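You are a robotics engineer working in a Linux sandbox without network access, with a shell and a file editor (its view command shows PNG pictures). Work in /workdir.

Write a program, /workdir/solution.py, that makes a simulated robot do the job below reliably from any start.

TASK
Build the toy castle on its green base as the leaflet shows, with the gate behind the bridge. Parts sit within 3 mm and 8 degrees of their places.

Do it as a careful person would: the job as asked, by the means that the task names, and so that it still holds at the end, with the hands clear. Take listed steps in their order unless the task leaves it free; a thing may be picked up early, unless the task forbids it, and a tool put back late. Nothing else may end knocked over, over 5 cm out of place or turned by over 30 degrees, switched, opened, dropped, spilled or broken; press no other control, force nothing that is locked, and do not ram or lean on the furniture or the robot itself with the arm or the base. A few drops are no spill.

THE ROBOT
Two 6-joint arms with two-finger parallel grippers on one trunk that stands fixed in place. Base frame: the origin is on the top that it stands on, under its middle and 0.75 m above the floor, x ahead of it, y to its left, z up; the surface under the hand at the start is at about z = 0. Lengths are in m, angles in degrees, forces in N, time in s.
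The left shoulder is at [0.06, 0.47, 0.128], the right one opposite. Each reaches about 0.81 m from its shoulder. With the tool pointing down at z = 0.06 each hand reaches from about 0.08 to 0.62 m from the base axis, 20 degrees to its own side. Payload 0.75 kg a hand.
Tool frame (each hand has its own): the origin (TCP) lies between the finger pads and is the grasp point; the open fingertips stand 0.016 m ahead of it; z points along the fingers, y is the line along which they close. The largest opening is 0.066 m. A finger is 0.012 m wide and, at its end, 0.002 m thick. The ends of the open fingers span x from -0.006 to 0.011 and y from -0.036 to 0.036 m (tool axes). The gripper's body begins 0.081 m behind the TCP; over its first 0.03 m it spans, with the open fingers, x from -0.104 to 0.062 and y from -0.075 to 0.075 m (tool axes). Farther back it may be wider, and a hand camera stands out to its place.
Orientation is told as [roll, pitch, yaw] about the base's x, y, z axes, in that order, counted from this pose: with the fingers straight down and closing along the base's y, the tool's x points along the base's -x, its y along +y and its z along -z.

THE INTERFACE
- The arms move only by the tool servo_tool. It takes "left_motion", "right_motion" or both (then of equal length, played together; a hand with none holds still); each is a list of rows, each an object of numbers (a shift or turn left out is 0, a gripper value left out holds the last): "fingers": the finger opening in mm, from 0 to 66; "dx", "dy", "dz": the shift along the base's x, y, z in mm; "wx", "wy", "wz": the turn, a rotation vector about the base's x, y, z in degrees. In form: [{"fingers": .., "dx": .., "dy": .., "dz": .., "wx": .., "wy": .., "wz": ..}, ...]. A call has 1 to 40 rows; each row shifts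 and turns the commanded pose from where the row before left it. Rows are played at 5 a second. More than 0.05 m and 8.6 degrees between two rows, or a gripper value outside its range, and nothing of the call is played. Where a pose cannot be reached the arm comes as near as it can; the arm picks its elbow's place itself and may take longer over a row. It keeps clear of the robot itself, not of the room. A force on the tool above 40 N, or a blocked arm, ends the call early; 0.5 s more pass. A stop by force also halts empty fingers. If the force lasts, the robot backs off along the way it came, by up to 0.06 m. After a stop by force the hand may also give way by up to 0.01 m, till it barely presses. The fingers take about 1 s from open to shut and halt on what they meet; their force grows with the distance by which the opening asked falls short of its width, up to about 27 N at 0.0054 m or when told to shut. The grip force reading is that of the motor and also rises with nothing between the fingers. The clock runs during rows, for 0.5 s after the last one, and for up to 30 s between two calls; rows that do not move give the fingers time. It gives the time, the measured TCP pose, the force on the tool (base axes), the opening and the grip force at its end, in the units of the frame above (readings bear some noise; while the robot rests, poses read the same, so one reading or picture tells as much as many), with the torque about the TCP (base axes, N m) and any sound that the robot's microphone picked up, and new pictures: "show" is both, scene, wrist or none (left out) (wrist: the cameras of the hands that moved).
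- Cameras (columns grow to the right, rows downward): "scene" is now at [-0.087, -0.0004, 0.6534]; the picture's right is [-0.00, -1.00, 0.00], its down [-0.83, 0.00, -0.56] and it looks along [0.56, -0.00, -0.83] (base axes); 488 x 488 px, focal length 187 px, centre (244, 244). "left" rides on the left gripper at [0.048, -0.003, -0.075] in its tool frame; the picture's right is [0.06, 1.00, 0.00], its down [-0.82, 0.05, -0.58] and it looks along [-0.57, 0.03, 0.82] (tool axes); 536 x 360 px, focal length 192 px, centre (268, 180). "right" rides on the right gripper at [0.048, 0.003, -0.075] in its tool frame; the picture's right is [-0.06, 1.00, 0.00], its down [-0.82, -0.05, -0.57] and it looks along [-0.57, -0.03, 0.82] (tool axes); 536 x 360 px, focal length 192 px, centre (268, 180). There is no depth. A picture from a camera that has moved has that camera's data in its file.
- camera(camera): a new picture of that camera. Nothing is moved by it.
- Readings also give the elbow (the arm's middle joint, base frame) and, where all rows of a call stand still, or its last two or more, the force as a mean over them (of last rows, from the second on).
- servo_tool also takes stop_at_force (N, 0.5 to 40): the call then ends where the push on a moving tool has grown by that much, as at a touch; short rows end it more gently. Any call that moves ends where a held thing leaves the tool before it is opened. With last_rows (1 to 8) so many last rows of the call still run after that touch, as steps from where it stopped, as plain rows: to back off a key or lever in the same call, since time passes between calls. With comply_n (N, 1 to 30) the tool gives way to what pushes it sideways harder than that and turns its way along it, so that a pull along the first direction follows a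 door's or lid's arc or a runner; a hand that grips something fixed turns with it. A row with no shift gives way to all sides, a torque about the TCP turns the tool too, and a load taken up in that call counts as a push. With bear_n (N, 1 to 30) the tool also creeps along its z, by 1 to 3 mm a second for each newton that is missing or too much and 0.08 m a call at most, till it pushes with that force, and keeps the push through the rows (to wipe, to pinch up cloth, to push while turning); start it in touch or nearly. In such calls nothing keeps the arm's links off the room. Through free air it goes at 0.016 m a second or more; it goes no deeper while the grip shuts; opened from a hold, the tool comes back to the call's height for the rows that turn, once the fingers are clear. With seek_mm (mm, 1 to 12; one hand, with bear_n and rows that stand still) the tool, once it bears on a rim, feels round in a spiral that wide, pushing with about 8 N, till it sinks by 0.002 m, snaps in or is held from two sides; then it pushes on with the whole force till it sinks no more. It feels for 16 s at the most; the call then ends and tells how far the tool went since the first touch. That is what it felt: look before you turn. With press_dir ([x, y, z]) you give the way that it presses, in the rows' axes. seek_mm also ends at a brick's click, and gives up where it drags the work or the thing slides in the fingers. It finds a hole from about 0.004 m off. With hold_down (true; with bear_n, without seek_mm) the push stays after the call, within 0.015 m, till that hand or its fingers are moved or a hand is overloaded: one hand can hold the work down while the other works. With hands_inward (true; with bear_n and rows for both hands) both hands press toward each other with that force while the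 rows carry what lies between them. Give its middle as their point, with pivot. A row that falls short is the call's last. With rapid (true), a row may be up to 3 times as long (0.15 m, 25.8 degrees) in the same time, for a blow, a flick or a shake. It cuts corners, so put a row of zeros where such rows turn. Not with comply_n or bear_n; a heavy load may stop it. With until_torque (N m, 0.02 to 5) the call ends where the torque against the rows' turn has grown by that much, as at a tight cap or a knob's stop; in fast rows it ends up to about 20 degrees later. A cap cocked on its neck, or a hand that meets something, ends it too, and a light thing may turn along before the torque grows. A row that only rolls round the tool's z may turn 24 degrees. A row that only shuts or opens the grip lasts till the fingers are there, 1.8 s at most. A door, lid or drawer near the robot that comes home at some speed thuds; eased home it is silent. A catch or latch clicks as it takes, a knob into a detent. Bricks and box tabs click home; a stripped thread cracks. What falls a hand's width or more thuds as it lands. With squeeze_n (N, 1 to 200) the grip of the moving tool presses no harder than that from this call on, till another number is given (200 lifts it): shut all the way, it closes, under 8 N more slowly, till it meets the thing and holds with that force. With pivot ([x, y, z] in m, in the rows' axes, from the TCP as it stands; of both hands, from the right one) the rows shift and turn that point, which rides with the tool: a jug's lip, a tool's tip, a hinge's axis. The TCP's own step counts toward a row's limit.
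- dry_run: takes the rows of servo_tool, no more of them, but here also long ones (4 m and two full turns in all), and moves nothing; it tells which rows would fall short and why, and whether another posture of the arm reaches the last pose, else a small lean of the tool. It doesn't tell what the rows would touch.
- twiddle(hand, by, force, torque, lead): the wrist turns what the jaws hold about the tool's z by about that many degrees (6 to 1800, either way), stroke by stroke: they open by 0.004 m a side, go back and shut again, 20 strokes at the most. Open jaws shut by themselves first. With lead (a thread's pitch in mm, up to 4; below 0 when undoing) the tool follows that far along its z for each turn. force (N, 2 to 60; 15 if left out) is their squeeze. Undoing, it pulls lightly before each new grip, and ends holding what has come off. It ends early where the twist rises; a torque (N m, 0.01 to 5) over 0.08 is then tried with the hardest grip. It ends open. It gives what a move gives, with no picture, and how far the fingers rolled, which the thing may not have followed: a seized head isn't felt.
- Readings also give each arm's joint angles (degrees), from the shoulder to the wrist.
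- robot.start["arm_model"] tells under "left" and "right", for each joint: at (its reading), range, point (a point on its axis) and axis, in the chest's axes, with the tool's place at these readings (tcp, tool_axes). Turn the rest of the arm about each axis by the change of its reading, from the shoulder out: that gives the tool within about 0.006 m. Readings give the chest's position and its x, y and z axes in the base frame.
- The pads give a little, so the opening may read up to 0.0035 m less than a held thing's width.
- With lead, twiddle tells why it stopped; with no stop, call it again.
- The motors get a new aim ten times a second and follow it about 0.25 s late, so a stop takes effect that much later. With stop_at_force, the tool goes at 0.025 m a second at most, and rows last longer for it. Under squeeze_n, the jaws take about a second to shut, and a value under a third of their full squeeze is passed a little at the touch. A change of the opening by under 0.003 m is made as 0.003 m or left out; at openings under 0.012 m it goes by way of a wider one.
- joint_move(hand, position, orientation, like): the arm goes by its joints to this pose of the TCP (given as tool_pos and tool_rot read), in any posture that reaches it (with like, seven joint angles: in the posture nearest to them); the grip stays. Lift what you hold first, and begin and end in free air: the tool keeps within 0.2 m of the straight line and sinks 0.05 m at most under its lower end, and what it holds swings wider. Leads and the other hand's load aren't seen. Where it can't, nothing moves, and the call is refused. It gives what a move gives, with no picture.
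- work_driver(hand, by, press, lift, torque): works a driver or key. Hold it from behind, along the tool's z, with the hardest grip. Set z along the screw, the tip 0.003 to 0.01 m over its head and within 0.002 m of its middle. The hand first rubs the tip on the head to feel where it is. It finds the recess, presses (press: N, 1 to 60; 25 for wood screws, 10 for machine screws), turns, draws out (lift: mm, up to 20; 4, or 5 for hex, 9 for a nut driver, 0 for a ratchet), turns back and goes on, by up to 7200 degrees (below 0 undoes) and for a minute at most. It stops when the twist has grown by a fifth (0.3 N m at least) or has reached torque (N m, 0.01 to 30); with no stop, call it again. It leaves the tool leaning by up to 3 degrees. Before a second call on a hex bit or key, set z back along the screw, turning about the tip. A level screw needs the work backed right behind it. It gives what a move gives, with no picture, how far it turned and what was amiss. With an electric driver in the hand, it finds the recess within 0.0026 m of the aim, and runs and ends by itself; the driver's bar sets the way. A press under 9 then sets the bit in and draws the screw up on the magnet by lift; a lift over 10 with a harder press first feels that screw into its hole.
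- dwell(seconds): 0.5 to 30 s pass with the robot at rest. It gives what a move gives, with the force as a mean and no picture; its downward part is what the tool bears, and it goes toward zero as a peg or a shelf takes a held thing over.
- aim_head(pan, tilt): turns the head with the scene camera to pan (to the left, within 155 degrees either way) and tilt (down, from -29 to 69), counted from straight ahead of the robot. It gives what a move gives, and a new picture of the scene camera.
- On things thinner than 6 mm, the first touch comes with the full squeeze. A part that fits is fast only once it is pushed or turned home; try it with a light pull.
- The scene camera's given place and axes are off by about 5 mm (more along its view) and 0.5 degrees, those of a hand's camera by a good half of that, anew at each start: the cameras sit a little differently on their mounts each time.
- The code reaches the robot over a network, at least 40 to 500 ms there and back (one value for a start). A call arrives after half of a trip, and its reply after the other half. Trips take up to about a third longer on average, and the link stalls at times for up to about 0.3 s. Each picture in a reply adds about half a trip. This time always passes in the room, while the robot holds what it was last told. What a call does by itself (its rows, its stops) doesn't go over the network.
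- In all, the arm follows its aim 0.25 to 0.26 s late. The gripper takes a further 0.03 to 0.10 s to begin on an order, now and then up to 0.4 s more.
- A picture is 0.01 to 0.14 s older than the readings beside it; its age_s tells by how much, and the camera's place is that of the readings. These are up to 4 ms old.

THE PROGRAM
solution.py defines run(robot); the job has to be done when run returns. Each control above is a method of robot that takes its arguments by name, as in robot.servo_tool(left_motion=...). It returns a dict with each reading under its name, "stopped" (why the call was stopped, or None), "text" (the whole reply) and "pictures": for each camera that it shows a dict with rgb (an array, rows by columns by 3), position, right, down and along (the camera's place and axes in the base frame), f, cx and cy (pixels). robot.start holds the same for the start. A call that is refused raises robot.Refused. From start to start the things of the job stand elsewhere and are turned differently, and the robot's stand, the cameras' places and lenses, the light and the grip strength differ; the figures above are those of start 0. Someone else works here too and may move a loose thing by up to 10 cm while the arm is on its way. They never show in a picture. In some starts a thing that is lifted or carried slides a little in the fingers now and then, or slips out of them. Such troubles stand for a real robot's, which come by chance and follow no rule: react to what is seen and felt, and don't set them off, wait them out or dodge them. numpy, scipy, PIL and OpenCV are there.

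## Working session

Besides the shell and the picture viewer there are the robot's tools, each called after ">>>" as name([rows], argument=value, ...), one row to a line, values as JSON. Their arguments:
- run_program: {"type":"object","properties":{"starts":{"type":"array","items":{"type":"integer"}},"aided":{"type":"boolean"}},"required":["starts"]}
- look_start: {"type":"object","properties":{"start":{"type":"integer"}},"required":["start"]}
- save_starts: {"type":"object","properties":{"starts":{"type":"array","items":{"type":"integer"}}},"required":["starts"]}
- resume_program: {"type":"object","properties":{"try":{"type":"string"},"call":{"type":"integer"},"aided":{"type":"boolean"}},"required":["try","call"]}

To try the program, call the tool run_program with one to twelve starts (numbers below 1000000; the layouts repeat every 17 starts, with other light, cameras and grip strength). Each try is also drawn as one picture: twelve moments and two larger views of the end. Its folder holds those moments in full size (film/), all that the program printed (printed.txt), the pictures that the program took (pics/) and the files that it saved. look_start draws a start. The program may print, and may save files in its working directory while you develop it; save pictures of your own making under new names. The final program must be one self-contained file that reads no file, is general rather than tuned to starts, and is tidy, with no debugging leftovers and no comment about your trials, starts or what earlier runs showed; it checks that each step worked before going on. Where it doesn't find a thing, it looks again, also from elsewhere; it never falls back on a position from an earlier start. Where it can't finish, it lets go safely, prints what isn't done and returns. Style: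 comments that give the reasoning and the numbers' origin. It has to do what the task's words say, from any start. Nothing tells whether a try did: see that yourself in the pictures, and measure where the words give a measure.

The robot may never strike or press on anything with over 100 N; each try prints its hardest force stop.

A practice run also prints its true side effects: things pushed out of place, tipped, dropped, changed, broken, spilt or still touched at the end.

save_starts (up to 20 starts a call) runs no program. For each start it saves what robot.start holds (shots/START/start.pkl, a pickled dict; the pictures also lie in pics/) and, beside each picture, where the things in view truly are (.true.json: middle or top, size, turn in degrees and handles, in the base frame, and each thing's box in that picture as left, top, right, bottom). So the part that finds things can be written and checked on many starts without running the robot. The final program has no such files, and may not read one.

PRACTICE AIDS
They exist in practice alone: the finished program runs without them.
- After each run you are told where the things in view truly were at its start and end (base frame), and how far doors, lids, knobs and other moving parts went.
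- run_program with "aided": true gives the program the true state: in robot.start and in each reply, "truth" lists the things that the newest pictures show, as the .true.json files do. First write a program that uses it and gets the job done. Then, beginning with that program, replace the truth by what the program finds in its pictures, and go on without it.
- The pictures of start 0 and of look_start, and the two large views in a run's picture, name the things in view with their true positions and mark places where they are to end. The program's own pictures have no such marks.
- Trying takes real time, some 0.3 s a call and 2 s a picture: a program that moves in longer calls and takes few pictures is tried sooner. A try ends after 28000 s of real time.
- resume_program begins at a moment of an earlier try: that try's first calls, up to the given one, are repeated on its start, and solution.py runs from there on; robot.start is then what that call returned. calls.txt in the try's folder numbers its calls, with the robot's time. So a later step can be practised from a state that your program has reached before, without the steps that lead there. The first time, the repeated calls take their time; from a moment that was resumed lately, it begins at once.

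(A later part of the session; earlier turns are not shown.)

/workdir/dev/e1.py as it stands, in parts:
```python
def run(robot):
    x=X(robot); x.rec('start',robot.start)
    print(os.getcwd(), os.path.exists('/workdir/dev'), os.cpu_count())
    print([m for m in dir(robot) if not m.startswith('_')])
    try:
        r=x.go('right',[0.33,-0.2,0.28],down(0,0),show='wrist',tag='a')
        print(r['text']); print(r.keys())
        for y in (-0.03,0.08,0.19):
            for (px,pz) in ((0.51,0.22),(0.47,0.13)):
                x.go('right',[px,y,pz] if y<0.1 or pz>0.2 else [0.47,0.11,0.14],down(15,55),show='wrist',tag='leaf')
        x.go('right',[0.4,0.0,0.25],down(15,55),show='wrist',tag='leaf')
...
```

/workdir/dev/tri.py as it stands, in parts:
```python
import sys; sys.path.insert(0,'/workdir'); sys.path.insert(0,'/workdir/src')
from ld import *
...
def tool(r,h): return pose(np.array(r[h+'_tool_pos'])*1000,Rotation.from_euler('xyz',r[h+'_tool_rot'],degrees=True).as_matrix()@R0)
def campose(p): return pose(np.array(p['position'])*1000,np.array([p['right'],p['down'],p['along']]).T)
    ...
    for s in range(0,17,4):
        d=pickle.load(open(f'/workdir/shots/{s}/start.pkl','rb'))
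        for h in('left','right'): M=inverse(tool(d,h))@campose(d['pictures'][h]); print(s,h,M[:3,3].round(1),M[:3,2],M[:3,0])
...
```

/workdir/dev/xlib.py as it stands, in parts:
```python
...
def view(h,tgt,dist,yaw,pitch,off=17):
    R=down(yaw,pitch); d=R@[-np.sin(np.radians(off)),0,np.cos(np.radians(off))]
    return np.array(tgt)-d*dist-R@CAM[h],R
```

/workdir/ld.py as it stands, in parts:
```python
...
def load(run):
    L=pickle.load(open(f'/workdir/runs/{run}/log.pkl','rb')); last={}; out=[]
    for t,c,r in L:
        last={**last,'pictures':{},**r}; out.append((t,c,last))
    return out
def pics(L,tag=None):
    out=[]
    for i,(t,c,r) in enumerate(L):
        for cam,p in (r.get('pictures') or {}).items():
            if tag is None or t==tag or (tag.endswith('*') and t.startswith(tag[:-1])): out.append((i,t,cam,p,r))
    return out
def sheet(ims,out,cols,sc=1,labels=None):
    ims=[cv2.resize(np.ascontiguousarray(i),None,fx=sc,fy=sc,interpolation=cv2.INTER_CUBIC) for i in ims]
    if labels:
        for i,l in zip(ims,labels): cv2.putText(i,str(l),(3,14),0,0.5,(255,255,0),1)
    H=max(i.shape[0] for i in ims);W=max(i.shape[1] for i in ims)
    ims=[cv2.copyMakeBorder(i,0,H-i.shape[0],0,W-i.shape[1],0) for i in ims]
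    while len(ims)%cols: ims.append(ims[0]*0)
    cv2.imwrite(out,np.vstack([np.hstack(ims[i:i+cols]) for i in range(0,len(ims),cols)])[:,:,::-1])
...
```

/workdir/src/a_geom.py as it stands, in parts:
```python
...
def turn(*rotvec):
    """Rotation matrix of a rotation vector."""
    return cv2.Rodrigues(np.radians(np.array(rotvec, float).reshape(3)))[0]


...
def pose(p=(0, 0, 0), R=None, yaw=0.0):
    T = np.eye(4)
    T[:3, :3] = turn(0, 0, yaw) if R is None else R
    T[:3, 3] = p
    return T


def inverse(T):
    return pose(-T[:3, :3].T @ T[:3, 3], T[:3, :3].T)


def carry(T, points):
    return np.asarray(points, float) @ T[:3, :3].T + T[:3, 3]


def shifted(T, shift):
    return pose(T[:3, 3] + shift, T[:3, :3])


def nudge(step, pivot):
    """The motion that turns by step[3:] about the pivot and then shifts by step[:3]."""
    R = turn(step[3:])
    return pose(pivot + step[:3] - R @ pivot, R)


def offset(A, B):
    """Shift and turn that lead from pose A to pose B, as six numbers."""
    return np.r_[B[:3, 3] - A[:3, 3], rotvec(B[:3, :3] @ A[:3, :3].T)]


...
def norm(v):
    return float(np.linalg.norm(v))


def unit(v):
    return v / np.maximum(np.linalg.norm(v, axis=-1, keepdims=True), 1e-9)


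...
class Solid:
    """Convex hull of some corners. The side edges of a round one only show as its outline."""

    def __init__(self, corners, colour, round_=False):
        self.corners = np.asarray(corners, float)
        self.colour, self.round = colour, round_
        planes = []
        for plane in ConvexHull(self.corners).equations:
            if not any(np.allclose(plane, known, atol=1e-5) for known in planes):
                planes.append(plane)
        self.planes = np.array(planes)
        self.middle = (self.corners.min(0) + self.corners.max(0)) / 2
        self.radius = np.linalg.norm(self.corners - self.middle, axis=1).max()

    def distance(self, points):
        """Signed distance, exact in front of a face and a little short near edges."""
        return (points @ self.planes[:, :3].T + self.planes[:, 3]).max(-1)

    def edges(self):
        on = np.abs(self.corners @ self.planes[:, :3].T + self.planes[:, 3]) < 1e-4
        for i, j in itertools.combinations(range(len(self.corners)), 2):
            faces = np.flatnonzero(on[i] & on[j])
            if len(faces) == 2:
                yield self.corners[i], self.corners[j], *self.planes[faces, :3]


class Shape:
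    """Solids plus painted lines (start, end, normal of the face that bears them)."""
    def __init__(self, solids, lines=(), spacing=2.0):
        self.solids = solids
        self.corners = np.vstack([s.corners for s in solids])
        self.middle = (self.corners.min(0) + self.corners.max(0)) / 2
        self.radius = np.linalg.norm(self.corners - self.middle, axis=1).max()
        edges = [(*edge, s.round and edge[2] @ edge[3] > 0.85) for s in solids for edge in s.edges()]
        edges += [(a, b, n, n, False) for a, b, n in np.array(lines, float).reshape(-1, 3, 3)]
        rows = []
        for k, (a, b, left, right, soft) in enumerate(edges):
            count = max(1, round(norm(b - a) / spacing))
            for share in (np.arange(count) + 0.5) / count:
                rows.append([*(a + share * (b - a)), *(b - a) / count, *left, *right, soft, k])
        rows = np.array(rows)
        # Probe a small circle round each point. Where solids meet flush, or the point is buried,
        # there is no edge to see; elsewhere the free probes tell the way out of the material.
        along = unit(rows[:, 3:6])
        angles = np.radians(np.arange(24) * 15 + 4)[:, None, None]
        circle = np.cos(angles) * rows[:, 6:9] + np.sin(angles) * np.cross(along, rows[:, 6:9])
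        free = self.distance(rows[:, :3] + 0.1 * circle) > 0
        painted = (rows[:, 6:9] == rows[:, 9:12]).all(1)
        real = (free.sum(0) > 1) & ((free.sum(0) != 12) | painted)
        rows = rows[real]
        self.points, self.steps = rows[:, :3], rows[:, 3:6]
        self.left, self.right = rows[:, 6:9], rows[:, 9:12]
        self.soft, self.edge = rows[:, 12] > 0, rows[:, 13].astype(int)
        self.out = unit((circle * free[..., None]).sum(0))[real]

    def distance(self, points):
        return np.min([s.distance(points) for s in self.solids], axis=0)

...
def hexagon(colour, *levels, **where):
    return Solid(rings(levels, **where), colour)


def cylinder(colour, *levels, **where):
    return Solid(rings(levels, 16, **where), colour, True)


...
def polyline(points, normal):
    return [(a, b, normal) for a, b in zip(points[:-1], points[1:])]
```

View /workdir/tmp/a.png

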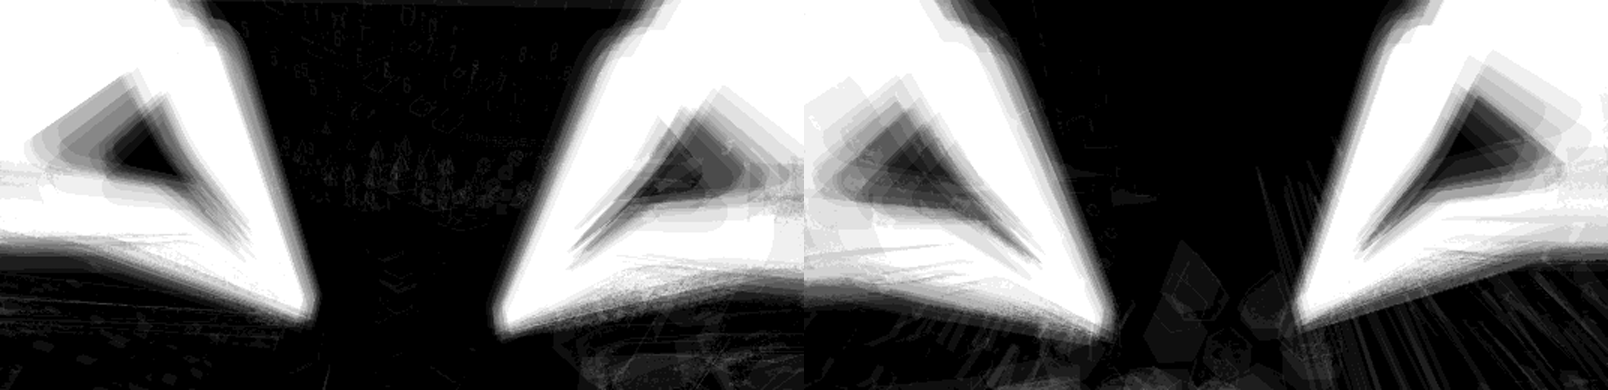

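```bash
cd /workdir; python3 - <<'E'
s=open('src/a_geom.py').read()
s=s.replace('''    """Convex hull of some corners. The side edges of a round one only show as its outline."""

    def __init__(self, corners, colour, round_=False):
        self.corners = np.asarray(corners, float)
        self.colour, self.round = colour, round_''','''    """Convex hull of some corners. Edges bent by less than `smooth` only show as its outline."""

    def __init__(self, corners, colour, smooth=0.0):
        self.corners = np.asarray(corners, float)
        self.colour, self.smooth = colour, smooth''')
s=s.replace('''                yield self.corners[i], self.corners[j], *self.planes[faces, :3]''','''                left, right = self.planes[faces, :3]
                soft = left @ right > np.cos(np.radians(self.smooth))
                yield self.corners[i], self.corners[j], left, right, soft''')
s=s.replace("edges = [(*edge, s.round and edge[2] @ edge[3] > 0.85) for s in solids for edge in s.edges()]","edges = [edge for solid in solids for edge in solid.edges()]")
s=s.replace("colour, True)","colour, 30)")
open('src/a_geom.py','w').write(s)
E
cat > src/c_vision.py <<'E'
from a_geom import *  #DEV


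# ---------------------------------------------------------------------------------------------
# Vision: poses are found by laying the shapes' edges on the edges in the pictures.
# ---------------------------------------------------------------------------------------------

class Body:
    """Something with a pose: a part, a hand or a camera. It moves along with its parent."""

    def __init__(self, T, shape=None, parent=None):
        self.T, self.shape, self.parent = T, shape, parent

    def line(self):
        return [self] + (self.parent.line() if self.parent else [])

    def middle(self):
        return carry(self.T, self.shape.middle) if self.shape else self.T[:3, 3]

    def cast(self, eye, rays):
        return self.shape.cast(carry(inverse(self.T), eye), rays @ self.T[:3, :3])


class View(Body):
    """A picture and the pose of the camera that took it."""

    def __init__(self, picture, T, parent=None):
        super().__init__(T, None, parent)
        self.rgb = picture["rgb"].astype(np.float32)
        self.f = picture["f"]
        self.centre = np.array([picture["cx"], picture["cy"]]) - 0.5  # pixel middles are whole
        self.hidden = np.zeros(self.rgb.shape[:2], np.uint8)
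        smooth = cv2.GaussianBlur(self.rgb, (0, 0), 0.6)
        self.slopes = [cv2.Scharr(smooth, -1, *order) / 32 for order in ((1, 0), (0, 1))]
        # Slope of an edge that is just clearly there: the grain plus 2 % of the brightness.
        self.faint = 2.0 + 0.02 * cv2.blur(self.rgb.mean(2), (5, 5))
        self.maps = {}

    def pixels(self, local):
        """Pixels of points given in the camera's axes."""
        return self.centre + self.f * local[..., :2] / np.maximum(local[..., 2:], 1.0)

    def project(self, points):
        return self.pixels(carry(inverse(self.T), points))

    def rays(self, pixels):
        flat = (np.asarray(pixels, float) - self.centre) / self.f
        return flat @ self.T[:3, :2].T + self.T[:3, 2]

    def index(self, pixels):
        """Row and column of each pixel, and whether it is in the picture and not hidden."""
        height, width = self.hidden.shape
        column = np.clip(np.rint(pixels[..., 0]), 0, width - 1).astype(int)
        row = np.clip(np.rint(pixels[..., 1]), 0, height - 1).astype(int)
        inside = (column > 2) & (column < width - 3) & (row > 2) & (row < height - 3)
        return row, column, inside & (self.hidden[row, column] == 0)

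    def hide(self, body, margin):
        """Blank out what a body covers, and `margin` pixels round it."""
        cover = np.zeros_like(self.hidden)
        for solid in body.shape.solids:
            local = carry(inverse(self.T) @ body.T, solid.corners)
            front, back = local[local[:, 2] >= 5], local[local[:, 2] < 5]
            cut = [a + (b - a) * (a[2] - 5) / (a[2] - b[2]) for a in front for b in back]
            if len(front):
                outline = self.pixels(np.vstack([front, *cut])).round().astype(np.int32)
                cv2.fillConvexPoly(cover, cv2.convexHull(outline), 1)
        self.hidden |= cv2.dilate(cover, np.ones((2 * margin + 1,) * 2, np.uint8))
        self.maps = {}

    def edge_points(self, body, others, spacing=3.0):
        """The points on the body's edges that this camera sees, about `spacing` pixels apart:
        their numbers in the shape, their pixels, the edges' normals and the length each stands for."""
        shape = body.shape
        to_camera = inverse(self.T) @ body.T
        sight = shape.points - inverse(to_camera)[:3, 3]
        facing = [(sight * side).sum(1) < 0 for side in (shape.left, shape.right)]
        local = carry(to_camera, shape.points)
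        pixels = self.pixels(local)
        keep = np.where(shape.soft, facing[0] != facing[1], True) & (local[:, 2] > 15)
        ids = np.flatnonzero(keep & self.index(pixels)[2])
        along = self.pixels(local[ids] + shape.steps[ids] @ to_camera[:3, :3].T) - pixels[ids]
        length = np.linalg.norm(along, axis=1)
        thin = np.diff(np.cumsum(length) // spacing, prepend=-1) > 0
        ids, along, length = ids[thin], along[thin], np.maximum(length[thin], spacing)
        rays = carry(body.T, shape.points[ids] + 0.15 * shape.out[ids]) - self.T[:3, 3]
        seen = np.ones(len(ids), bool)
        for other in [body] + [b for b in others if b is not body]:
            seen[seen] = other.cast(self.T[:3, 3], rays[seen])[0] > 1
        return ids[seen], pixels[ids[seen]], unit(along[seen, ::-1] * [-1, 1]), length[seen]

    def edges_near(self, pixels, normals, reach):
        """For each point the four clearest edges along its normal: distances and clearness (0..1)."""
        step = max(0.5, reach / 10)
        ts = np.arange(-reach - step, reach + 1.5 * step, step)
        line = pixels[:, None] + ts[:, None] * normals[:, None]
        across = along = 0
        for aside in (-1.5, 0, 1.5):
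            at = (line + aside * (normals[:, ::-1] * [-1, 1])[:, None]).astype(np.float32)
            gx, gy = (cv2.remap(s, at, None, cv2.INTER_CUBIC) / 3 for s in self.slopes)
            across = across + gx * normals[:, :1, None] + gy * normals[:, 1:, None]
            along = along + gy * normals[:, :1, None] - gx * normals[:, 1:, None]
        across, along = np.linalg.norm(across, axis=2), np.linalg.norm(along, axis=2)
        before, here, after = across[:, :-2], across[:, 1:-1], across[:, 2:]
        row, column, usable = self.index(line[:, 1:-1])
        peak = (here > before) & (here >= after) & (here > 2 * along[:, 1:-1]) & usable
        place = ts[1:-1] + step * (after - before) / np.maximum(4 * here - 2 * before - 2 * after, 1e-6)
        # A sharpened picture has a halo beside each edge: a peak next to a far higher one is not real.
        crest = cv2.dilate(across, np.ones((1, 2 * round(2.5 / step) + 1), np.uint8))[:, 1:-1]
        clear = peak * here ** 2 / (here ** 2 + self.faint[row, column] ** 2) * np.minimum(1, 2 * here / (crest + 1e-6)) ** 2
        best = np.argsort(-clear, axis=1)[:, :4]
        return np.take_along_axis(place * peak, best, 1), np.take_along_axis(clear, best, 1)

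    def edge_map(self, spread):
        """For eight directions, how near each pixel is to a clear edge of that direction (0..1)."""
        if spread not in self.maps:
            gx, gy = self.slopes
            xx, yy, xy = (cv2.blur((a * b).sum(2), (3, 3)) for a, b in ((gx, gx), (gy, gy), (gx, gy)))
            power = np.hypot(xx - yy, 2 * xy)
            angle = np.arctan2(2 * xy, xx - yy)
            clear = power / (power + 4 * self.faint ** 2) * (self.hidden == 0)
            layers = []
            for k in range(8):
                layer = clear * np.maximum(np.cos(angle - k * np.pi / 4), 0) ** 2
                layer = cv2.dilate(layer.astype(np.float32), np.ones((spread, spread), np.uint8))
                layers.append(cv2.GaussianBlur(layer, (0, 0), 0.3 * spread))
            self.maps[spread] = np.array(layers)
        return self.maps[spread]

    def scores(self, local, normals, spread):
        """How well each set of edge points (camera axes, one set a row) lies on the picture's edges."""
        layer = np.rint(np.arctan2(normals[:, 1], normals[:, 0]) * 8 / np.pi).astype(int) % 8
        row, column, usable = self.index(self.pixels(local))
        return np.where(usable, self.edge_map(spread)[layer, row, column], 0.25).mean(-1)


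class Match:
    """The bodies' edge points in one view, each with the picture's edges near it."""

    def __init__(self, view, bodies, reach):
        self.view, self.bodies = view, bodies
        found = [view.edge_points(body, bodies) for body in bodies]
        self.owner = np.concatenate([np.full(len(f[0]), k) for k, f in enumerate(found)])
        self.ids, self.pixels, self.normals, self.length = map(np.concatenate, zip(*found))
        self.places, self.clear = np.zeros((2, 0, 4))
        self.trust = np.ones(len(self.ids))
        if not len(self.ids):
            return
        self.places, self.clear = view.edges_near(self.pixels, self.normals, reach)
        # Edges that run side by side (the two rims of a chamfer) melt into one in the picture.
        # Trust those less, and leave an edge in the picture to the model's edge nearest to it.
        a, b = cKDTree(self.pixels).query_pairs(5.0, output_type="ndarray").T
        a, b = np.r_[a, b], np.r_[b, a]
        gap = ((self.pixels[b] - self.pixels[a]) * self.normals[a]).sum(1)
        beside = (np.abs((self.normals[a] * self.normals[b]).sum(1)) > 0.9) & (np.abs(gap) > 0.4)
        self.room = np.full((2, len(self.ids)), 9.0)
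        np.minimum.at(self.room, ((gap[beside] > 0).astype(int), a[beside]), np.abs(gap[beside]))
        self.trust = np.clip(self.room.min(0) / 4, 0.3, 1) ** 2
        if reach <= 2.5:
            self.clear *= (self.places > -self.room[0, :, None] / 2 - 0.2) & (self.places < self.room[1, :, None] / 2 + 0.2)

    def points(self):
        return np.vstack([carry(body.T, body.shape.points[self.ids[self.owner == k]])
                          for k, body in enumerate(self.bodies)])

    def misses(self, tolerance):
        """At the present poses: the points, how far each is from its best edge, the belief in that
        pairing, and how the miss grows as the point moves."""
        points = self.points()
        local = carry(inverse(self.view.T), points)
        moved = ((self.view.pixels(local) - self.pixels) * self.normals).sum(1)
        miss = moved[:, None] - self.places
        belief = self.clear / (1 + (miss / tolerance) ** 2) ** 2
        best = belief.argmax(1)[:, None]
        miss, belief = (np.take_along_axis(x, best, 1)[:, 0] for x in (miss, belief))
        slope = np.c_[self.normals, -(self.normals * local[:, :2]).sum(1) / local[:, 2]]
        return points, miss, belief, slope * self.view.f / local[:, 2:] @ self.view.T[:3, :3].T


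class Fit:
    """Moves the bodies in `free` until their edges, and those of the rest, lie on the pictures'.

    `free` maps a body, a hand or a view to the doubt in its pose (three shifts, three turns, base
    axes, against its parent). Each stage looks for edges within a narrower reach (pixels)."""

    def __init__(self, views, bodies, free, reaches=(6, 3.5, 2, 2)):
        self.movers = list(free)
        self.riders = {x for thing in [*views, *bodies] for x in thing.line()}
        self.prior = 1 / np.concatenate([np.broadcast_to(free[m], 6) for m in self.movers]) ** 2
        self.gone = np.zeros(len(self.prior))
        for reach in reaches:
            self.matches = [Match(view, bodies, reach) for view in views]
            for _ in range(4):
                self.improve(max(0.7, reach * 0.4))

    def rows(self, match, points, slope):
        """How each miss grows with each mover's six numbers."""
        J = np.zeros((len(points), len(self.prior)))
        for k, mover in enumerate(self.movers):
            carried = np.array([mover in body.line() for body in match.bodies], float)
            sign = carried[match.owner] - (mover in match.view.line())
            lever = np.radians(np.cross(points - mover.middle(), slope))
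            J[:, 6 * k:6 * k + 6] = sign[:, None] * np.c_[slope, lever]
        return J

    def improve(self, tolerance):
        self.information, pull = np.diag(self.prior), self.prior * self.gone
        for match in self.matches:
            points, miss, belief, slope = match.misses(tolerance)
            # Errors are alike along an edge: 20 pixels of it count as one reading, good to 0.25.
            weight = belief * match.trust * match.length / 20 / 0.25 ** 2
            J = self.rows(match, points, slope)
            self.information = self.information + J.T @ (J * weight[:, None])
            pull = pull + J.T @ (weight * miss)
        step = -np.linalg.solve(self.information, pull)
        self.gone += step
        motions = {m: nudge(s, m.middle()) for m, s in zip(self.movers, step.reshape(-1, 6))}
        for rider in self.riders:
            for link in rider.line():
                if link in motions:
                    rider.T = motions[link] @ rider.T

    def quality(self, *bodies):
        """Share of these bodies' visible edges that lies on edges in the pictures, and their length."""
        good = total = 0.0
        for match in self.matches:
            mine = np.array([not bodies or body in bodies for body in match.bodies])[match.owner]
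            weight = match.length * match.trust * mine
            good += weight @ np.minimum(1, 1.5 * match.misses(1.2)[2])
            total += weight.sum()
        return good / max(total, 1.0), total


def grid(*axes):
    return np.array(list(itertools.product(*axes)), float)


def span(half, step):
    return np.arange(-(half // step), half // step + 1) * step


def peaks(options, scores, apart, count):
    """The best options, no two of them nearer than `apart`."""
    chosen, scores = [], scores.copy()
    while len(chosen) < count and scores.max() > -np.inf:
        chosen.append(options[scores.argmax()])
        scores[np.linalg.norm(options - chosen[-1], axis=1) < apart] = -np.inf
    return chosen


def aim_guesses(view, bodies, others, half, count=3):
    """Likely poses of a camera that may be turned by up to `half` degrees from where it is thought."""
    found = [(body, *view.edge_points(body, others, 6.0)) for body in bodies]
    local = carry(inverse(view.T), np.vstack([carry(b.T, b.shape.points[ids]) for b, ids, *_ in found]))
    normals = np.vstack([f[3] for f in found])
    if len(local) < 10:
        return []
    some = np.unique(np.linspace(0, len(local) - 1, 220).astype(int))
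    options = grid([0], [0], span(1.5 * half, 7), span(half, 0.8), span(half, 0.8), span(0.7 * half, 2))
    turns = Rotation.from_rotvec(options[:, 3:], degrees=True).as_matrix().astype(np.float32)
    moved = (local[some] - options[:, None, :3]).astype(np.float32) @ turns
    scores = view.scores(moved, normals[some], 5)
    return [view.T @ pose(o[:3], turn(o[3:])) for o in peaks(options * [1, 1, 0.1, 1, 1, 0.3], scores, 2.0, count)
            for o in [o / [1, 1, 0.1, 1, 1, 0.3]]]
E
cat > dev/cal.py <<'E'
"""parametric bundle adjustment for measuring the shapes"""
import sys; sys.path.insert(0,'/workdir'); sys.path.insert(0,'/workdir/src'); sys.path.insert(0,'/workdir/dev')
from ld import *
from c_vision import *
import a_geom
from tri import tool,campose
np.set_printoptions(precision=2,suppress=True,linewidth=170)
class Lite:
    def __init__(s,corners,colour=None,smooth=0): s.corners=np.asarray(corners,float)
def allpts(fn,P):
    keep=a_geom.Solid; g=fn.__globals__; kg=g['Solid']; a_geom.Solid=Lite; g['Solid']=Lite
    try: so,li=fn(P)
    finally: a_geom.Solid=keep; g['Solid']=kg
    return np.vstack([s.corners for s in so]+[np.array(li,float).reshape(-1,3,3)[:,:2].reshape(-1,3)])
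class D(dict):
    __getattr__=dict.__getitem__
class PShape:
    def __init__(s,fn,P,free=None,spacing=2.0):
        s.fn,s.P,s.spacing=fn,D(P),spacing; s.free=list(P) if free is None else free; s.P0=dict(P); s.build()
    def build(s):
        so,li=s.fn(s.P); s.shape=Shape(so,li,s.spacing); A=allpts(s.fn,s.P)
        ij=[];o=0
        for x in so:
            f=lambda p:o+int(np.argmin(np.abs(x.corners-p).sum(1)))
            ij+=[(f(e[0]),f(e[1])) for e in x.edges()]; o+=len(x.corners)
        ij+=[(o+2*k,o+2*k+1) for k in range(len(li))]
        ij=np.array(ij)[s.shape.edge]; a,b=A[ij[:,0]],A[ij[:,1]]
        t=(np.linalg.norm(s.shape.points-a,axis=1)/np.linalg.norm(b-a,axis=1))[:,None]
        s.dP=[]
        for k in s.free:
            Q=D(s.P); Q[k]+=0.01; dA=(allpts(s.fn,Q)-A)/0.01
            s.dP.append(dA[ij[:,0]]*(1-t)+dA[ij[:,1]]*t)
        s.dP=np.array(s.dP).reshape(len(s.free),len(t),3)
def bundle(groups,free,pshapes,reaches,psd=3.0,inner=3):
    """groups: list of (view,bodies). free: mover->sd. bodies carry .ps (PShape) optionally"""
    F=Fit.__new__(Fit); F.movers=list(free); F.riders={x for v,bs in groups for t in [v,*bs] for x in t.line()}
    F.prior=1/np.concatenate([np.broadcast_to(free[m],6) for m in F.movers])**2; n=len(F.prior); F.gone=np.zeros(n)
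    off={};m=n
    for ps in pshapes: off[ps]=m; m+=len(ps.free)
    for reach in reaches:
        F.matches=[Match(v,bs,reach) for v,bs in groups]; tol=max(0.7,0.4*reach); tot=np.zeros(m-n)
        for it in range(inner):
            H=np.diag(np.r_[F.prior,np.full(m-n,1/psd**2)]); g=np.r_[F.prior*F.gone,(np.array([ps.P[k]-ps.P0[k] for ps in pshapes for k in ps.free])+tot)/psd**2]
            for mt in F.matches:
                if not len(mt.ids): continue
                pts,miss,bel,slope=mt.misses(tol); w=bel*mt.trust*mt.length/20/0.25**2
                ids=[k for k,mv in enumerate(F.movers) if mv in mt.view.line() or any(mv in b.line() for b in mt.bodies)]
                G=Fit.__new__(Fit); G.movers=[F.movers[k] for k in ids]; G.prior=np.zeros(6*len(ids))
                Jp=np.zeros((len(pts),m-n))
                for k,b in enumerate(mt.bodies):
                    ps=getattr(b,'ps',None)
                    if ps in off:
                        sel=mt.owner==k; Jp[sel,off[ps]-n:off[ps]-n+len(ps.free)]=np.einsum('pnk,nk->np',ps.dP[:,mt.ids[sel]],slope[sel]@b.T[:3,:3])
                J=np.c_[G.rows(mt,pts,slope),Jp]; cols=np.r_[(np.array(ids,int)[:,None]*6+np.arange(6)).ravel(),np.arange(n,m)]
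                H[np.ix_(cols,cols)]+=J.T@(J*w[:,None]); g[cols]+=J.T@(w*miss)
            step=-np.linalg.solve(H,g); F.gone+=step[:n]; tot+=step[n:]
            mo={mv:nudge(s,mv.middle()) for mv,s in zip(F.movers,step[:n].reshape(-1,6))}
            for r in F.riders:
                for l in r.line():
                    if l in mo: r.T=mo[l]@r.T
            for ps in pshapes:
                ps.shape.points=ps.shape.points+np.einsum('pnk,p->nk',ps.dP,step[off[ps]:off[ps]+len(ps.free)])
        qs=[]
        for mt in F.matches:
            w=mt.length*mt.trust; qs.append(w@np.minimum(1,1.5*mt.misses(1.2)[2])/max(w.sum(),1))
        for ps in pshapes:
            for i,k in enumerate(ps.free): ps.P[k]+=tot[off[ps]-n+i]
            ps.build()
        for r in F.riders:
            if getattr(r,'ps',None): r.shape=r.ps.shape
    sd=np.sqrt(np.diag(np.linalg.inv(H)))
    for ps in pshapes: print(ps.fn.__name__,', '.join(f'{k}={ps.P[k]:.2f}({sd[off[ps]+i]:.2f})' for i,k in enumerate(ps.free)))
    return np.array(qs)
def pbody(ps,T,parent=None):
    b=Body(T,ps.shape,parent); b.ps=ps; return b
def overlay(view,bodies,sc=2,crop=None,ga=0.7,dots=True):
    im=(255*(view.rgb/255.)**ga).astype('u1'); im[view.hidden>0]=im[view.hidden>0]*0.7+np.array([0,0,40])
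    flip=im.shape[0]==360
    mt=Match(view,bodies,2); px=mt.pixels+0.5
    if flip: im=im[::-1,::-1]; px=np.array([536,360])-px
    if crop=='auto' and len(px): crop=(*np.maximum(px.min(0)-12,0).astype(int),*(px.max(0)+12).astype(int))
    if crop is not None and crop!='auto': im=im[crop[1]:crop[3],crop[0]:crop[2]]; px=px-crop[:2]
    if sc>50: sc=sc/max(im.shape[:2])
    im=cv2.resize(np.ascontiguousarray(im),None,fx=sc,fy=sc,interpolation=cv2.INTER_CUBIC)
    if len(px) and dots:
        bel=mt.misses(1.2)[2]
        for p,b in zip(px*sc-0.5,bel): cv2.circle(im,tuple((p*16).astype(int)),14,(0,255,255) if b>0.35 else (255,0,255),-1,cv2.LINE_AA,4)
    return im
E
cat > dev/cal_finger.py <<'E'
from cal import *
def finger(P,s=1):
    f=lambda L:[(x,s*y,z) for x,y,z in L]
    blade=Solid(f([(P.tn,P.ty,P.tz),(P.tf,P.ty,P.tz),(P.tn,P.ty+2,P.tz),(P.tf,P.ty+2,P.tz),(P.ax,P.ay,-43),(19,5,-36),(P.bx,P.by,-38),(-25,26,-43)]),'black',179)
    hub=Solid(f([(P.cx+11.5*np.cos(a),y,P.cz+11.5*np.sin(a)) for a in np.radians(np.arange(0,360,22.5)) for y in (6,P.cy)]),'black',179)
    return [blade,hub],[]
def fl(P): return finger(P,1)
def fr(P): return finger(P,-1)
def both(P):
    a=finger(P,1)[0]; b=finger(P,-1)[0]
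    return a+b,[]
P=dict(tn=7.4,tf=-2.6,ty=-1,tz=21.9,ax=-28.5,ay=7,bx=21,by=24,cx=13,cz=-48,cy=27)
ps=PShape(fl,P)
L=load('004_start1')
def fingers(w):
    return [pbody(ps,pose((0,w/2,0))),pbody(ps,pose((0,-w/2,0),np.diag([1.,-1,1])))]
ims=[]
for tag in ('tower_pre','flag_held'):
    i,t,cam,p,r=pics(L,tag)[0]
    v=View(p,inverse(tool(r,cam))@campose(p)); ims.append(overlay(v,fingers(r[cam+'_grip_width']*1000),1.7,(0,0,536,260),0.5))
sheet(ims,'/workdir/tmp/a.png',2)
E
cd dev; python3 cal_finger.py
```

```text
(no output)
```

View /workdir/tmp/a.png

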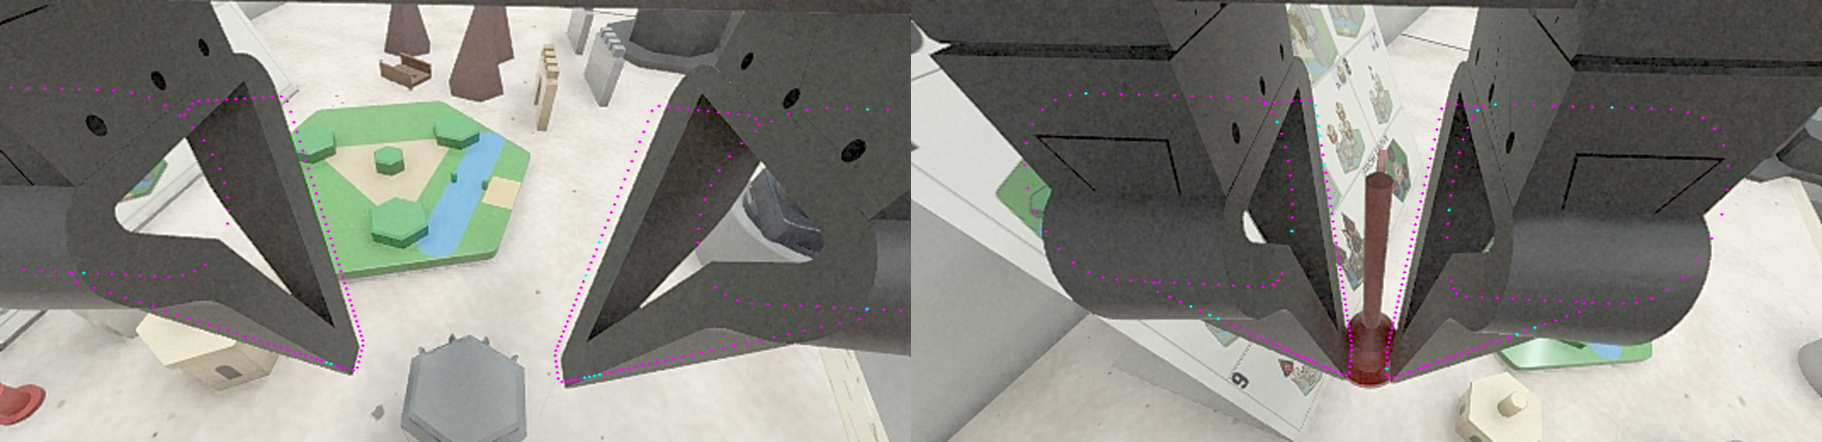

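```bash
cd /workdir; python3 - <<'E'
s=open('src/a_geom.py').read()
s=s.replace('''        self.corners = np.vstack([s.corners for s in solids])
''','''        lines = np.array(lines, float).reshape(-1, 3, 3)
        self.corners = np.vstack([s.corners for s in solids] or lines[:, :2])
''')
s=s.replace("in np.array(lines, float).reshape(-1, 3, 3)]","in lines]")
s=s.replace("""        return np.min([s.distance(points) for s in self.solids], axis=0)""","""        distance = np.full(points.shape[:-1], np.inf)
        for solid in self.solids:
            distance = np.minimum(distance, solid.distance(points))
        return distance""")
s=s.replace("self.out = unit((circle * free[..., None]).sum(0))[real]","self.out = unit((circle * free[..., None]).sum(0) + 1e-3 * circle[0])[real]")
open('src/a_geom.py','w').write(s)
E
cat > dev/cal_finger.py <<'E'
from cal import *
def fl(P):
    n=(1,0,0)
    return [],[((P.tf,P.ty,P.tz),(P.ax,P.ay,-40),n),((P.tn,P.ty,P.tz),(P.tf,P.ty,P.tz),n),((P.tn,P.oy,P.tz),(P.bx,P.by,-28),n),((P.cx,9,P.cz),(P.cx,22,P.cz),n)]
P=dict(tn=7.4,tf=-2.6,ty=0,tz=20,ax=-27.5,ay=7.5,bx=20,by=21,oy=1.5,cx=22,cz=-37)
ps=PShape(fl,P,spacing=1)
L=load('004_start1')
def fingers(w):
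    return [pbody(ps,pose((0,w/2,0))),pbody(ps,pose((0,-w/2,0),np.diag([1.,-1,1])))]
def nominal(h):
    s=1 if h=='left' else -1
    z=unit(np.array([-0.5735,0.0343*s,0.8184])); x=np.array([0.0597*s,0.9982,0]); x=unit(x-z*(x@z))
    return pose((47.5,-3*s,-75.6),np.c_[x,np.cross(z,x),z])
def coarse(v,bs):
    f=[(b,*v.edge_points(b,[],4.0)) for b in bs]
    loc=carry(inverse(v.T),np.vstack([carry(b.T,b.shape.points[i]) for b,i,*_ in f])); nr=np.vstack([x[3] for x in f])
    o=grid(span(8,1),span(8,1),span(9,1.5)); sc=v.scores(loc-o[:,None],nr,5); return v.T[:3,:3]@o[sc.argmax()]
groups=[];free={};names=[];mounts={}
for s in range(17):
    d=pickle.load(open(f'/workdir/shots/{s}/start.pkl','rb'))
    for h in('left','right'):
        m=Body(nominal(h)); v=View(d['pictures'][h],nominal(h),m); bs=fingers(d[h+'_grip_width']*1000)
        groups.append((v,bs)); free[m]=[3,3,3,.3,.3,.3]; mounts[s,h]=m; names.append((s,h))
for i,t,cam,p,r in pics(L):
    if t.endswith('_held') or t=='base' or t.endswith('_pre'):
        groups.append((View(p,nominal(cam),mounts[1,cam]),fingers(r[cam+'_grip_width']*1000))); names.append((i,t))
for rnd in range(3):
    for (v,bs),n in zip(groups[:34],names):
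        v.T=nominal(n[1]); v.parent.T=shifted(v.T,coarse(v,bs))
    for v,bs in groups: v.T=v.parent.T.copy()
    q=bundle(groups,free,[ps],(10,6,4,2.5,2,2))
    E=np.array([offset(nominal(h),m.T) for (s,h),m in mounts.items()])
    mean=np.median(E[q[:34]>0.6],0); print('mean',mean,'sd',E[q[:34]>0.6].std(0)); print(q)
    for k in('tn','tf','ax','bx','cx'): ps.P[k]-=mean[0]
    for k in('tz','cz'): ps.P[k]-=mean[2]
    ps.P0=dict(ps.P); ps.build()
    for v,bs in groups:
        for b in bs: b.shape=ps.shape
print(E[:8])
sheet([overlay(*groups[k],1.2,(0,0,536,260),0.5) for k in list(np.argsort(q)[:4])+[50,55]],'/workdir/tmp/a.png',3)
E
cd dev; time python3 cal_finger.py
```

```text
fl tn=8.42(0.49), tf=-1.41(0.49), ty=0.13(0.05), tz=19.92(0.52), ax=-23.01(0.52), ay=6.04(0.06), bx=18.09(0.49), by=22.65(0.27), oy=1.92(0.29), cx=25.89(0.50), cz=-41.12(0.53)
mean [ 0.38 -0.01  3.51  0.   -0.03  0.02] sd [2.23 2.07 2.53 0.17 0.2  0.21]
[0.98 0.94 0.94 0.88 0.96 0.91 0.94 0.97 0.94 0.9  0.92 0.91 0.99 0.89 0.93 0.88 0.89 0.91 0.95 0.91 0.97 0.93 0.93 0.88 0.94 0.89 0.97 0.94 0.97 0.92 0.94 0.92 0.93
 0.94 0.85 0.94 0.92 0.9  0.93 0.88 0.94 0.92 0.92 0.92 0.94 0.97 0.93 0.71 0.9  0.75 0.92 0.89 0.93 0.81 0.92 0.8  0.87 0.84 0.92 0.89]
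fl tn=8.76(0.50), tf=-1.07(0.49), ty=0.13(0.05), tz=15.67(0.52), ax=-21.13(0.52), ay=5.61(0.07), bx=17.58(0.50), by=20.77(0.28), oy=1.87(0.31), cx=25.14(0.51), cz=-43.87(0.55)
mean [ 0.72  0.02 -0.76  0.   -0.03  0.03] sd [2.22 2.06 2.47 0.17 0.2  0.22]
[0.95 0.92 0.93 0.89 0.94 0.91 0.94 0.95 0.93 0.89 0.91 0.92 0.97 0.92 0.95 0.88 0.91 0.91 0.94 0.9  0.95 0.91 0.92 0.88 0.91 0.9  0.93 0.91 0.95 0.91 0.93 0.92 0.95
 0.93 0.83 0.94 0.92 0.89 0.94 0.9  0.95 0.94 0.93 0.92 0.95 0.93 0.94 0.69 0.91 0.73 0.93 0.88 0.94 0.81 0.95 0.81 0.86 0.86 0.93 0.89]
fl tn=8.20(0.50), tf=-1.63(0.49), ty=0.12(0.05), tz=16.20(0.52), ax=-21.92(0.52), ay=5.67(0.06), bx=17.11(0.50), by=21.06(0.28), oy=1.88(0.31), cx=24.58(0.51), cz=-43.31(0.55)
mean [ 0.15  0.01 -0.19 -0.   -0.03  0.02] sd [2.23 2.07 2.47 0.17 0.2  0.22]
[0.96 0.92 0.94 0.9  0.93 0.89 0.93 0.93 0.93 0.89 0.93 0.92 0.98 0.92 0.95 0.88 0.93 0.92 0.94 0.9  0.94 0.91 0.93 0.89 0.92 0.88 0.93 0.91 0.95 0.91 0.94 0.91 0.94
 0.93 0.82 0.95 0.92 0.91 0.94 0.91 0.95 0.93 0.93 0.92 0.95 0.94 0.95 0.69 0.91 0.73 0.92 0.89 0.94 0.82 0.95 0.81 0.87 0.86 0.93 0.9 ]
[[-2.04 -1.82  1.56  0.08 -0.17 -0.49]
 [-4.4  -3.34  4.66  0.32 -0.18  0.11]
 [-0.48  0.99 -5.22 -0.05  0.21 -0.16]
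 [ 1.96  2.23 -0.33  0.17 -0.15  0.12]
 [-0.95  0.78  2.93 -0.27 -0.06 -0.12]
 [-0.86 -2.58  1.06  0.22 -0.04  0.05]
 [ 2.32 -0.45 -4.42 -0.12  0.01 -0.26]
 [-2.21 -1.65  1.63  0.01  0.38  0.04]]
real	0m7.686s
user	0m7.410s
sys	0m0.776s
```

View /workdir/tmp/a.png

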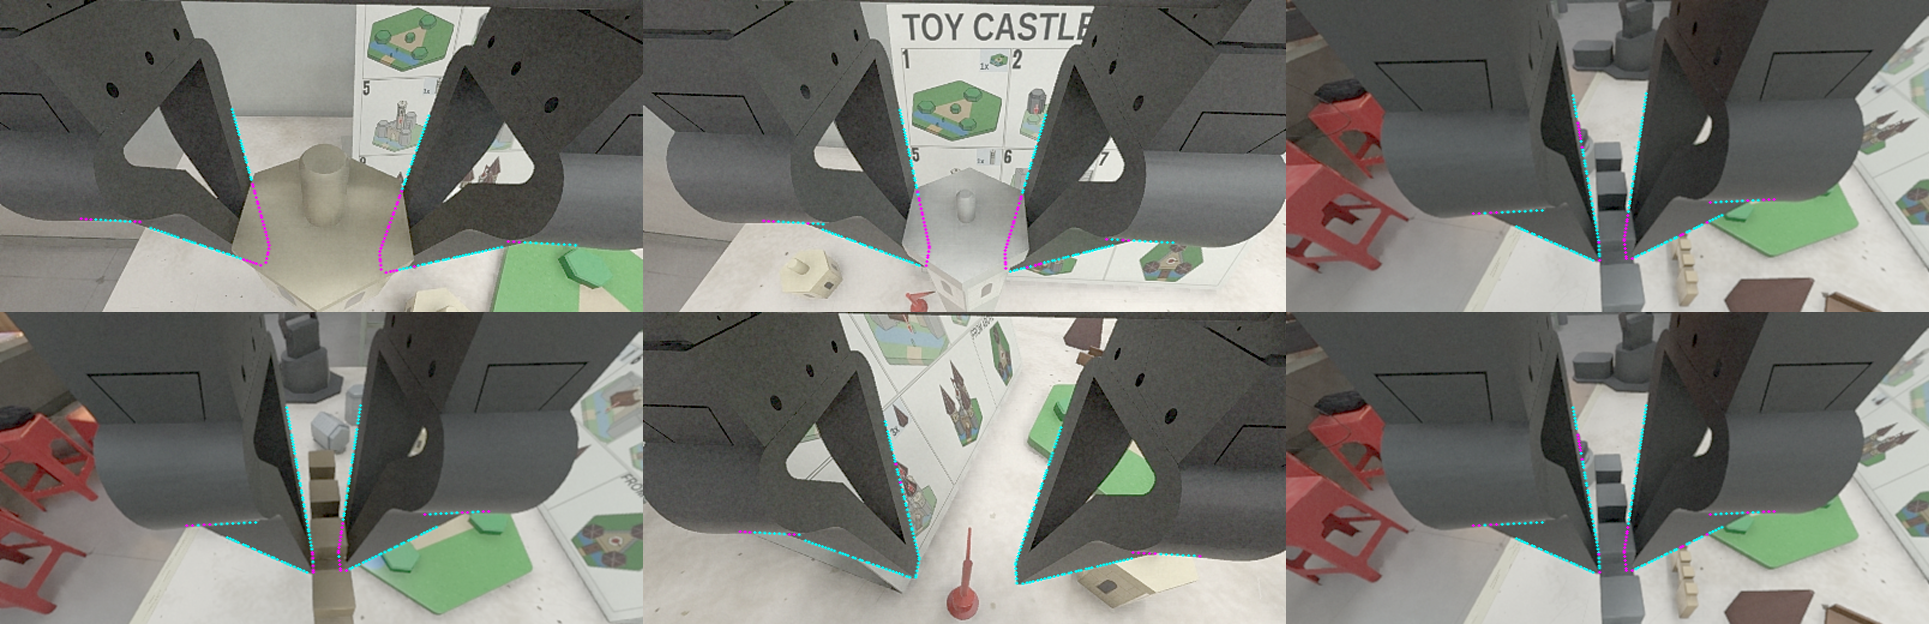

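```bash
cd /workdir; cat > dev/pm.py <<'E'
from cal import *
def nominal(h):
    s=1 if h=='left' else -1
    z=unit(np.array([-0.5735,0.0343*s,0.8184])); x=np.array([0.0597*s,0.9982,0]); x=unit(x-z*(x@z))
    return pose((47.5,-3*s,-75.6),np.c_[x,np.cross(z,x),z])
def finger_lines(s):
    f=lambda *p:[(x,s*y,z) for x,y,z in p]+[(1,0,0)]
    return Shape([],[f((-1.8,0.1,16.3),(-22.1,5.7,-40)),f((8.1,0.1,16.3),(-1.8,0.1,16.3)),f((8.1,1.9,16.3),(16.2,19.5,-24.4)),f((24.4,9,-43.1),(24.4,22,-43.1))],1.0)
def finger_solid(s):
    f=lambda L:[(x,s*y,z) for x,y,z in L]
    return Shape([Solid(f([(8.1,0.1,16.3),(-1.8,0.1,16.3),(8.1,1.9,16.3),(-1.8,1.9,16.3),(-25,6.5,-48),(21,5,-38),(19,25,-37),(-24,26,-48)]),'black'),
      box('black',(-24,24.6),(s*5.6,s*27),(-43,-56)),box('black',(-20,19),(s*6,s*36),(-56,-81))],spacing=30)
FL=[finger_lines(1),finger_lines(-1)]; FS=[finger_solid(1),finger_solid(-1)]
def fingers(sh,w,T=np.eye(4)): return [Body(T@pose((0,s*w/2,0)),x) for s,x in zip((1,-1),sh)]
def mount(p,h,w):
    v=View(p,nominal(h)); bs=fingers(FL,w)
    f=[(b,*v.edge_points(b,[],4.0)) for b in bs]
    loc=carry(inverse(v.T),np.vstack([carry(b.T,b.shape.points[i]) for b,i,*_ in f])); nr=np.vstack([x[3] for x in f])
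    o=grid(span(8,1),span(8,1),span(9,1.5)); sc=v.scores(loc-o[:,None],nr,5); v.T=v.T@pose(o[sc.argmax()])
    F=Fit([v],bs,{v:[3,3,3,.25,.25,.25]}); return v.T,F.quality()
def mounts(L):
    r=L[0][2]; return {h:mount(r['pictures'][h],h,r[h+'_grip_width']*1000)[0] for h in('left','right')}
def wview(P,M):
    i,t,h,p,r=P
    hand=Body(tool(r,h)); v=View(p,hand.T@M[h],hand); v.read=hand.T.copy(); v.tag=(i,t,h); v.r=r
    for b in fingers(FS,r[h+'_grip_width']*1000,hand.T): v.hide(b,3)
    v.hidden[-8:]=1
    return v
def polar(r,a): return (r*np.cos(np.radians(a)),r*np.sin(np.radians(a)))
def base(P):
    plate=[]
    for z,w in((0,P.w),(P.h-P.bev,P.w),(P.h,P.w-2*P.bev)):
        for k in range(6):
            for s in(-1,1): plate.append((*(turn(0,0,60*k)@[w/2,s*(w/2*np.tan(np.pi/6)-P.cut),0])[:2],z))
    so=[Solid(plate,'green',35)]
    for a in(0,120,240): so.append(hexagon('green',(P.h,P.sw),(P.sz,P.sw),(P.st,P.stw),at=polar(P.R,a)))
    so.append(hexagon('green',(P.h,P.kw),(P.kz,P.kw),(P.kt,P.ktw)))
    for x in(P.p1,P.p2): so.append(cylinder('green',(P.h,P.pw),(P.pz,P.pw),(P.pt,P.ptw),at=(x,0)))
    n=(0,0,1); h=P.h
    li=polyline([(*polar(P.tri,a),h) for a in(0,120,240,360)],n)
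    li+=[((P.m1,-70,h),(P.m1,70,h),n),((P.m2,-80,h),(P.m2,80,h),n)]
    li+=polyline([(-123,P.py,h),(P.px,P.py,h),(P.px,-P.py,h),(-123,-P.py,h)],n)
    return so,li
BASE=dict(w=251,h=14,bev=1,cut=7,R=84,sw=45,sz=22,st=24,stw=41,kw=24,kz=24,kt=26,ktw=20,p1=-62,p2=-92,pw=6,pz=22,pt=24,ptw=3,tri=72,m1=-55,m2=-90,px=-94,py=21)
E
cat > dev/t1.py <<'E'
from pm import *
L=load('004_start1'); M=mounts(L); ps=PShape(base,BASE); b=pbody(ps,pose((333,0,0)))
V=[wview(P,M) for P in pics(L,'base')]
for v in V:
    g=aim_guesses(v,[b],[b],7); v.T=g[0]; v.parent.T=v.T@inverse(M[v.tag[2]])
    F=Fit([v],[b],{v.parent:[10,10,10,5,5,5]},(10,6,4)); print(v.tag,offset(v.read,v.parent.T),F.quality())
sheet([overlay(V[k],[b],1.7,(0,100,536,360)) for k in(0,5,7,8)],'/workdir/tmp/a.png',2)
E
cd dev; time python3 t1.py
```

```text
(4, 'base', 'right') [ 6.41 -5.86 -0.12  2.04  3.65 -2.04] (np.float64(0.5142553193345527), np.float64(1297.4058826908336))
(7, 'base', 'right') [-0.11 -3.32  1.63  0.61  1.95 -2.48] (np.float64(0.5053876909250666), np.float64(2160.2954359777677))
(10, 'base', 'right') [ 2.29 -6.78  0.03  1.72  1.88 -3.5 ] (np.float64(0.5519915088021993), np.float64(2111.9930407502757))
(13, 'base', 'right') [ 1.02 -7.88  5.07  0.95  2.81 -2.65] (np.float64(0.3829158622309532), np.float64(1631.9750819901537))
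(16, 'base', 'right') [ 0.26 -3.61  1.22  0.86  1.77 -2.81] (np.float64(0.5351083775755375), np.float64(1874.7465814163043))
(20, 'base', 'left') [10.3   7.71 -2.81  0.01  2.62  0.48] (np.float64(0.6038033648105409), np.float64(1269.9306912991146))
(23, 'base', 'left') [5.45 5.23 1.36 1.39 1.13 1.02] (np.float64(0.5189434510825548), np.float64(2094.849744642003))
(26, 'base', 'left') [ 8.08  6.88 -0.53  0.49  0.66  1.75] (np.float64(0.5441915597708318), np.float64(1933.0971646737516))
(29, 'base', 'left') [ 2.6   6.27 11.08  2.67 -0.94  2.26] (np.float64(0.448501965716056), np.float64(1801.2062787105833))
(32, 'base', 'left') [3.63 8.46 1.22 0.56 0.28 0.77] (np.float64(0.5692076150854115), np.float64(1581.5859077692517))
real	0m1.602s
user	0m1.633s
sys	0m0.160s
```

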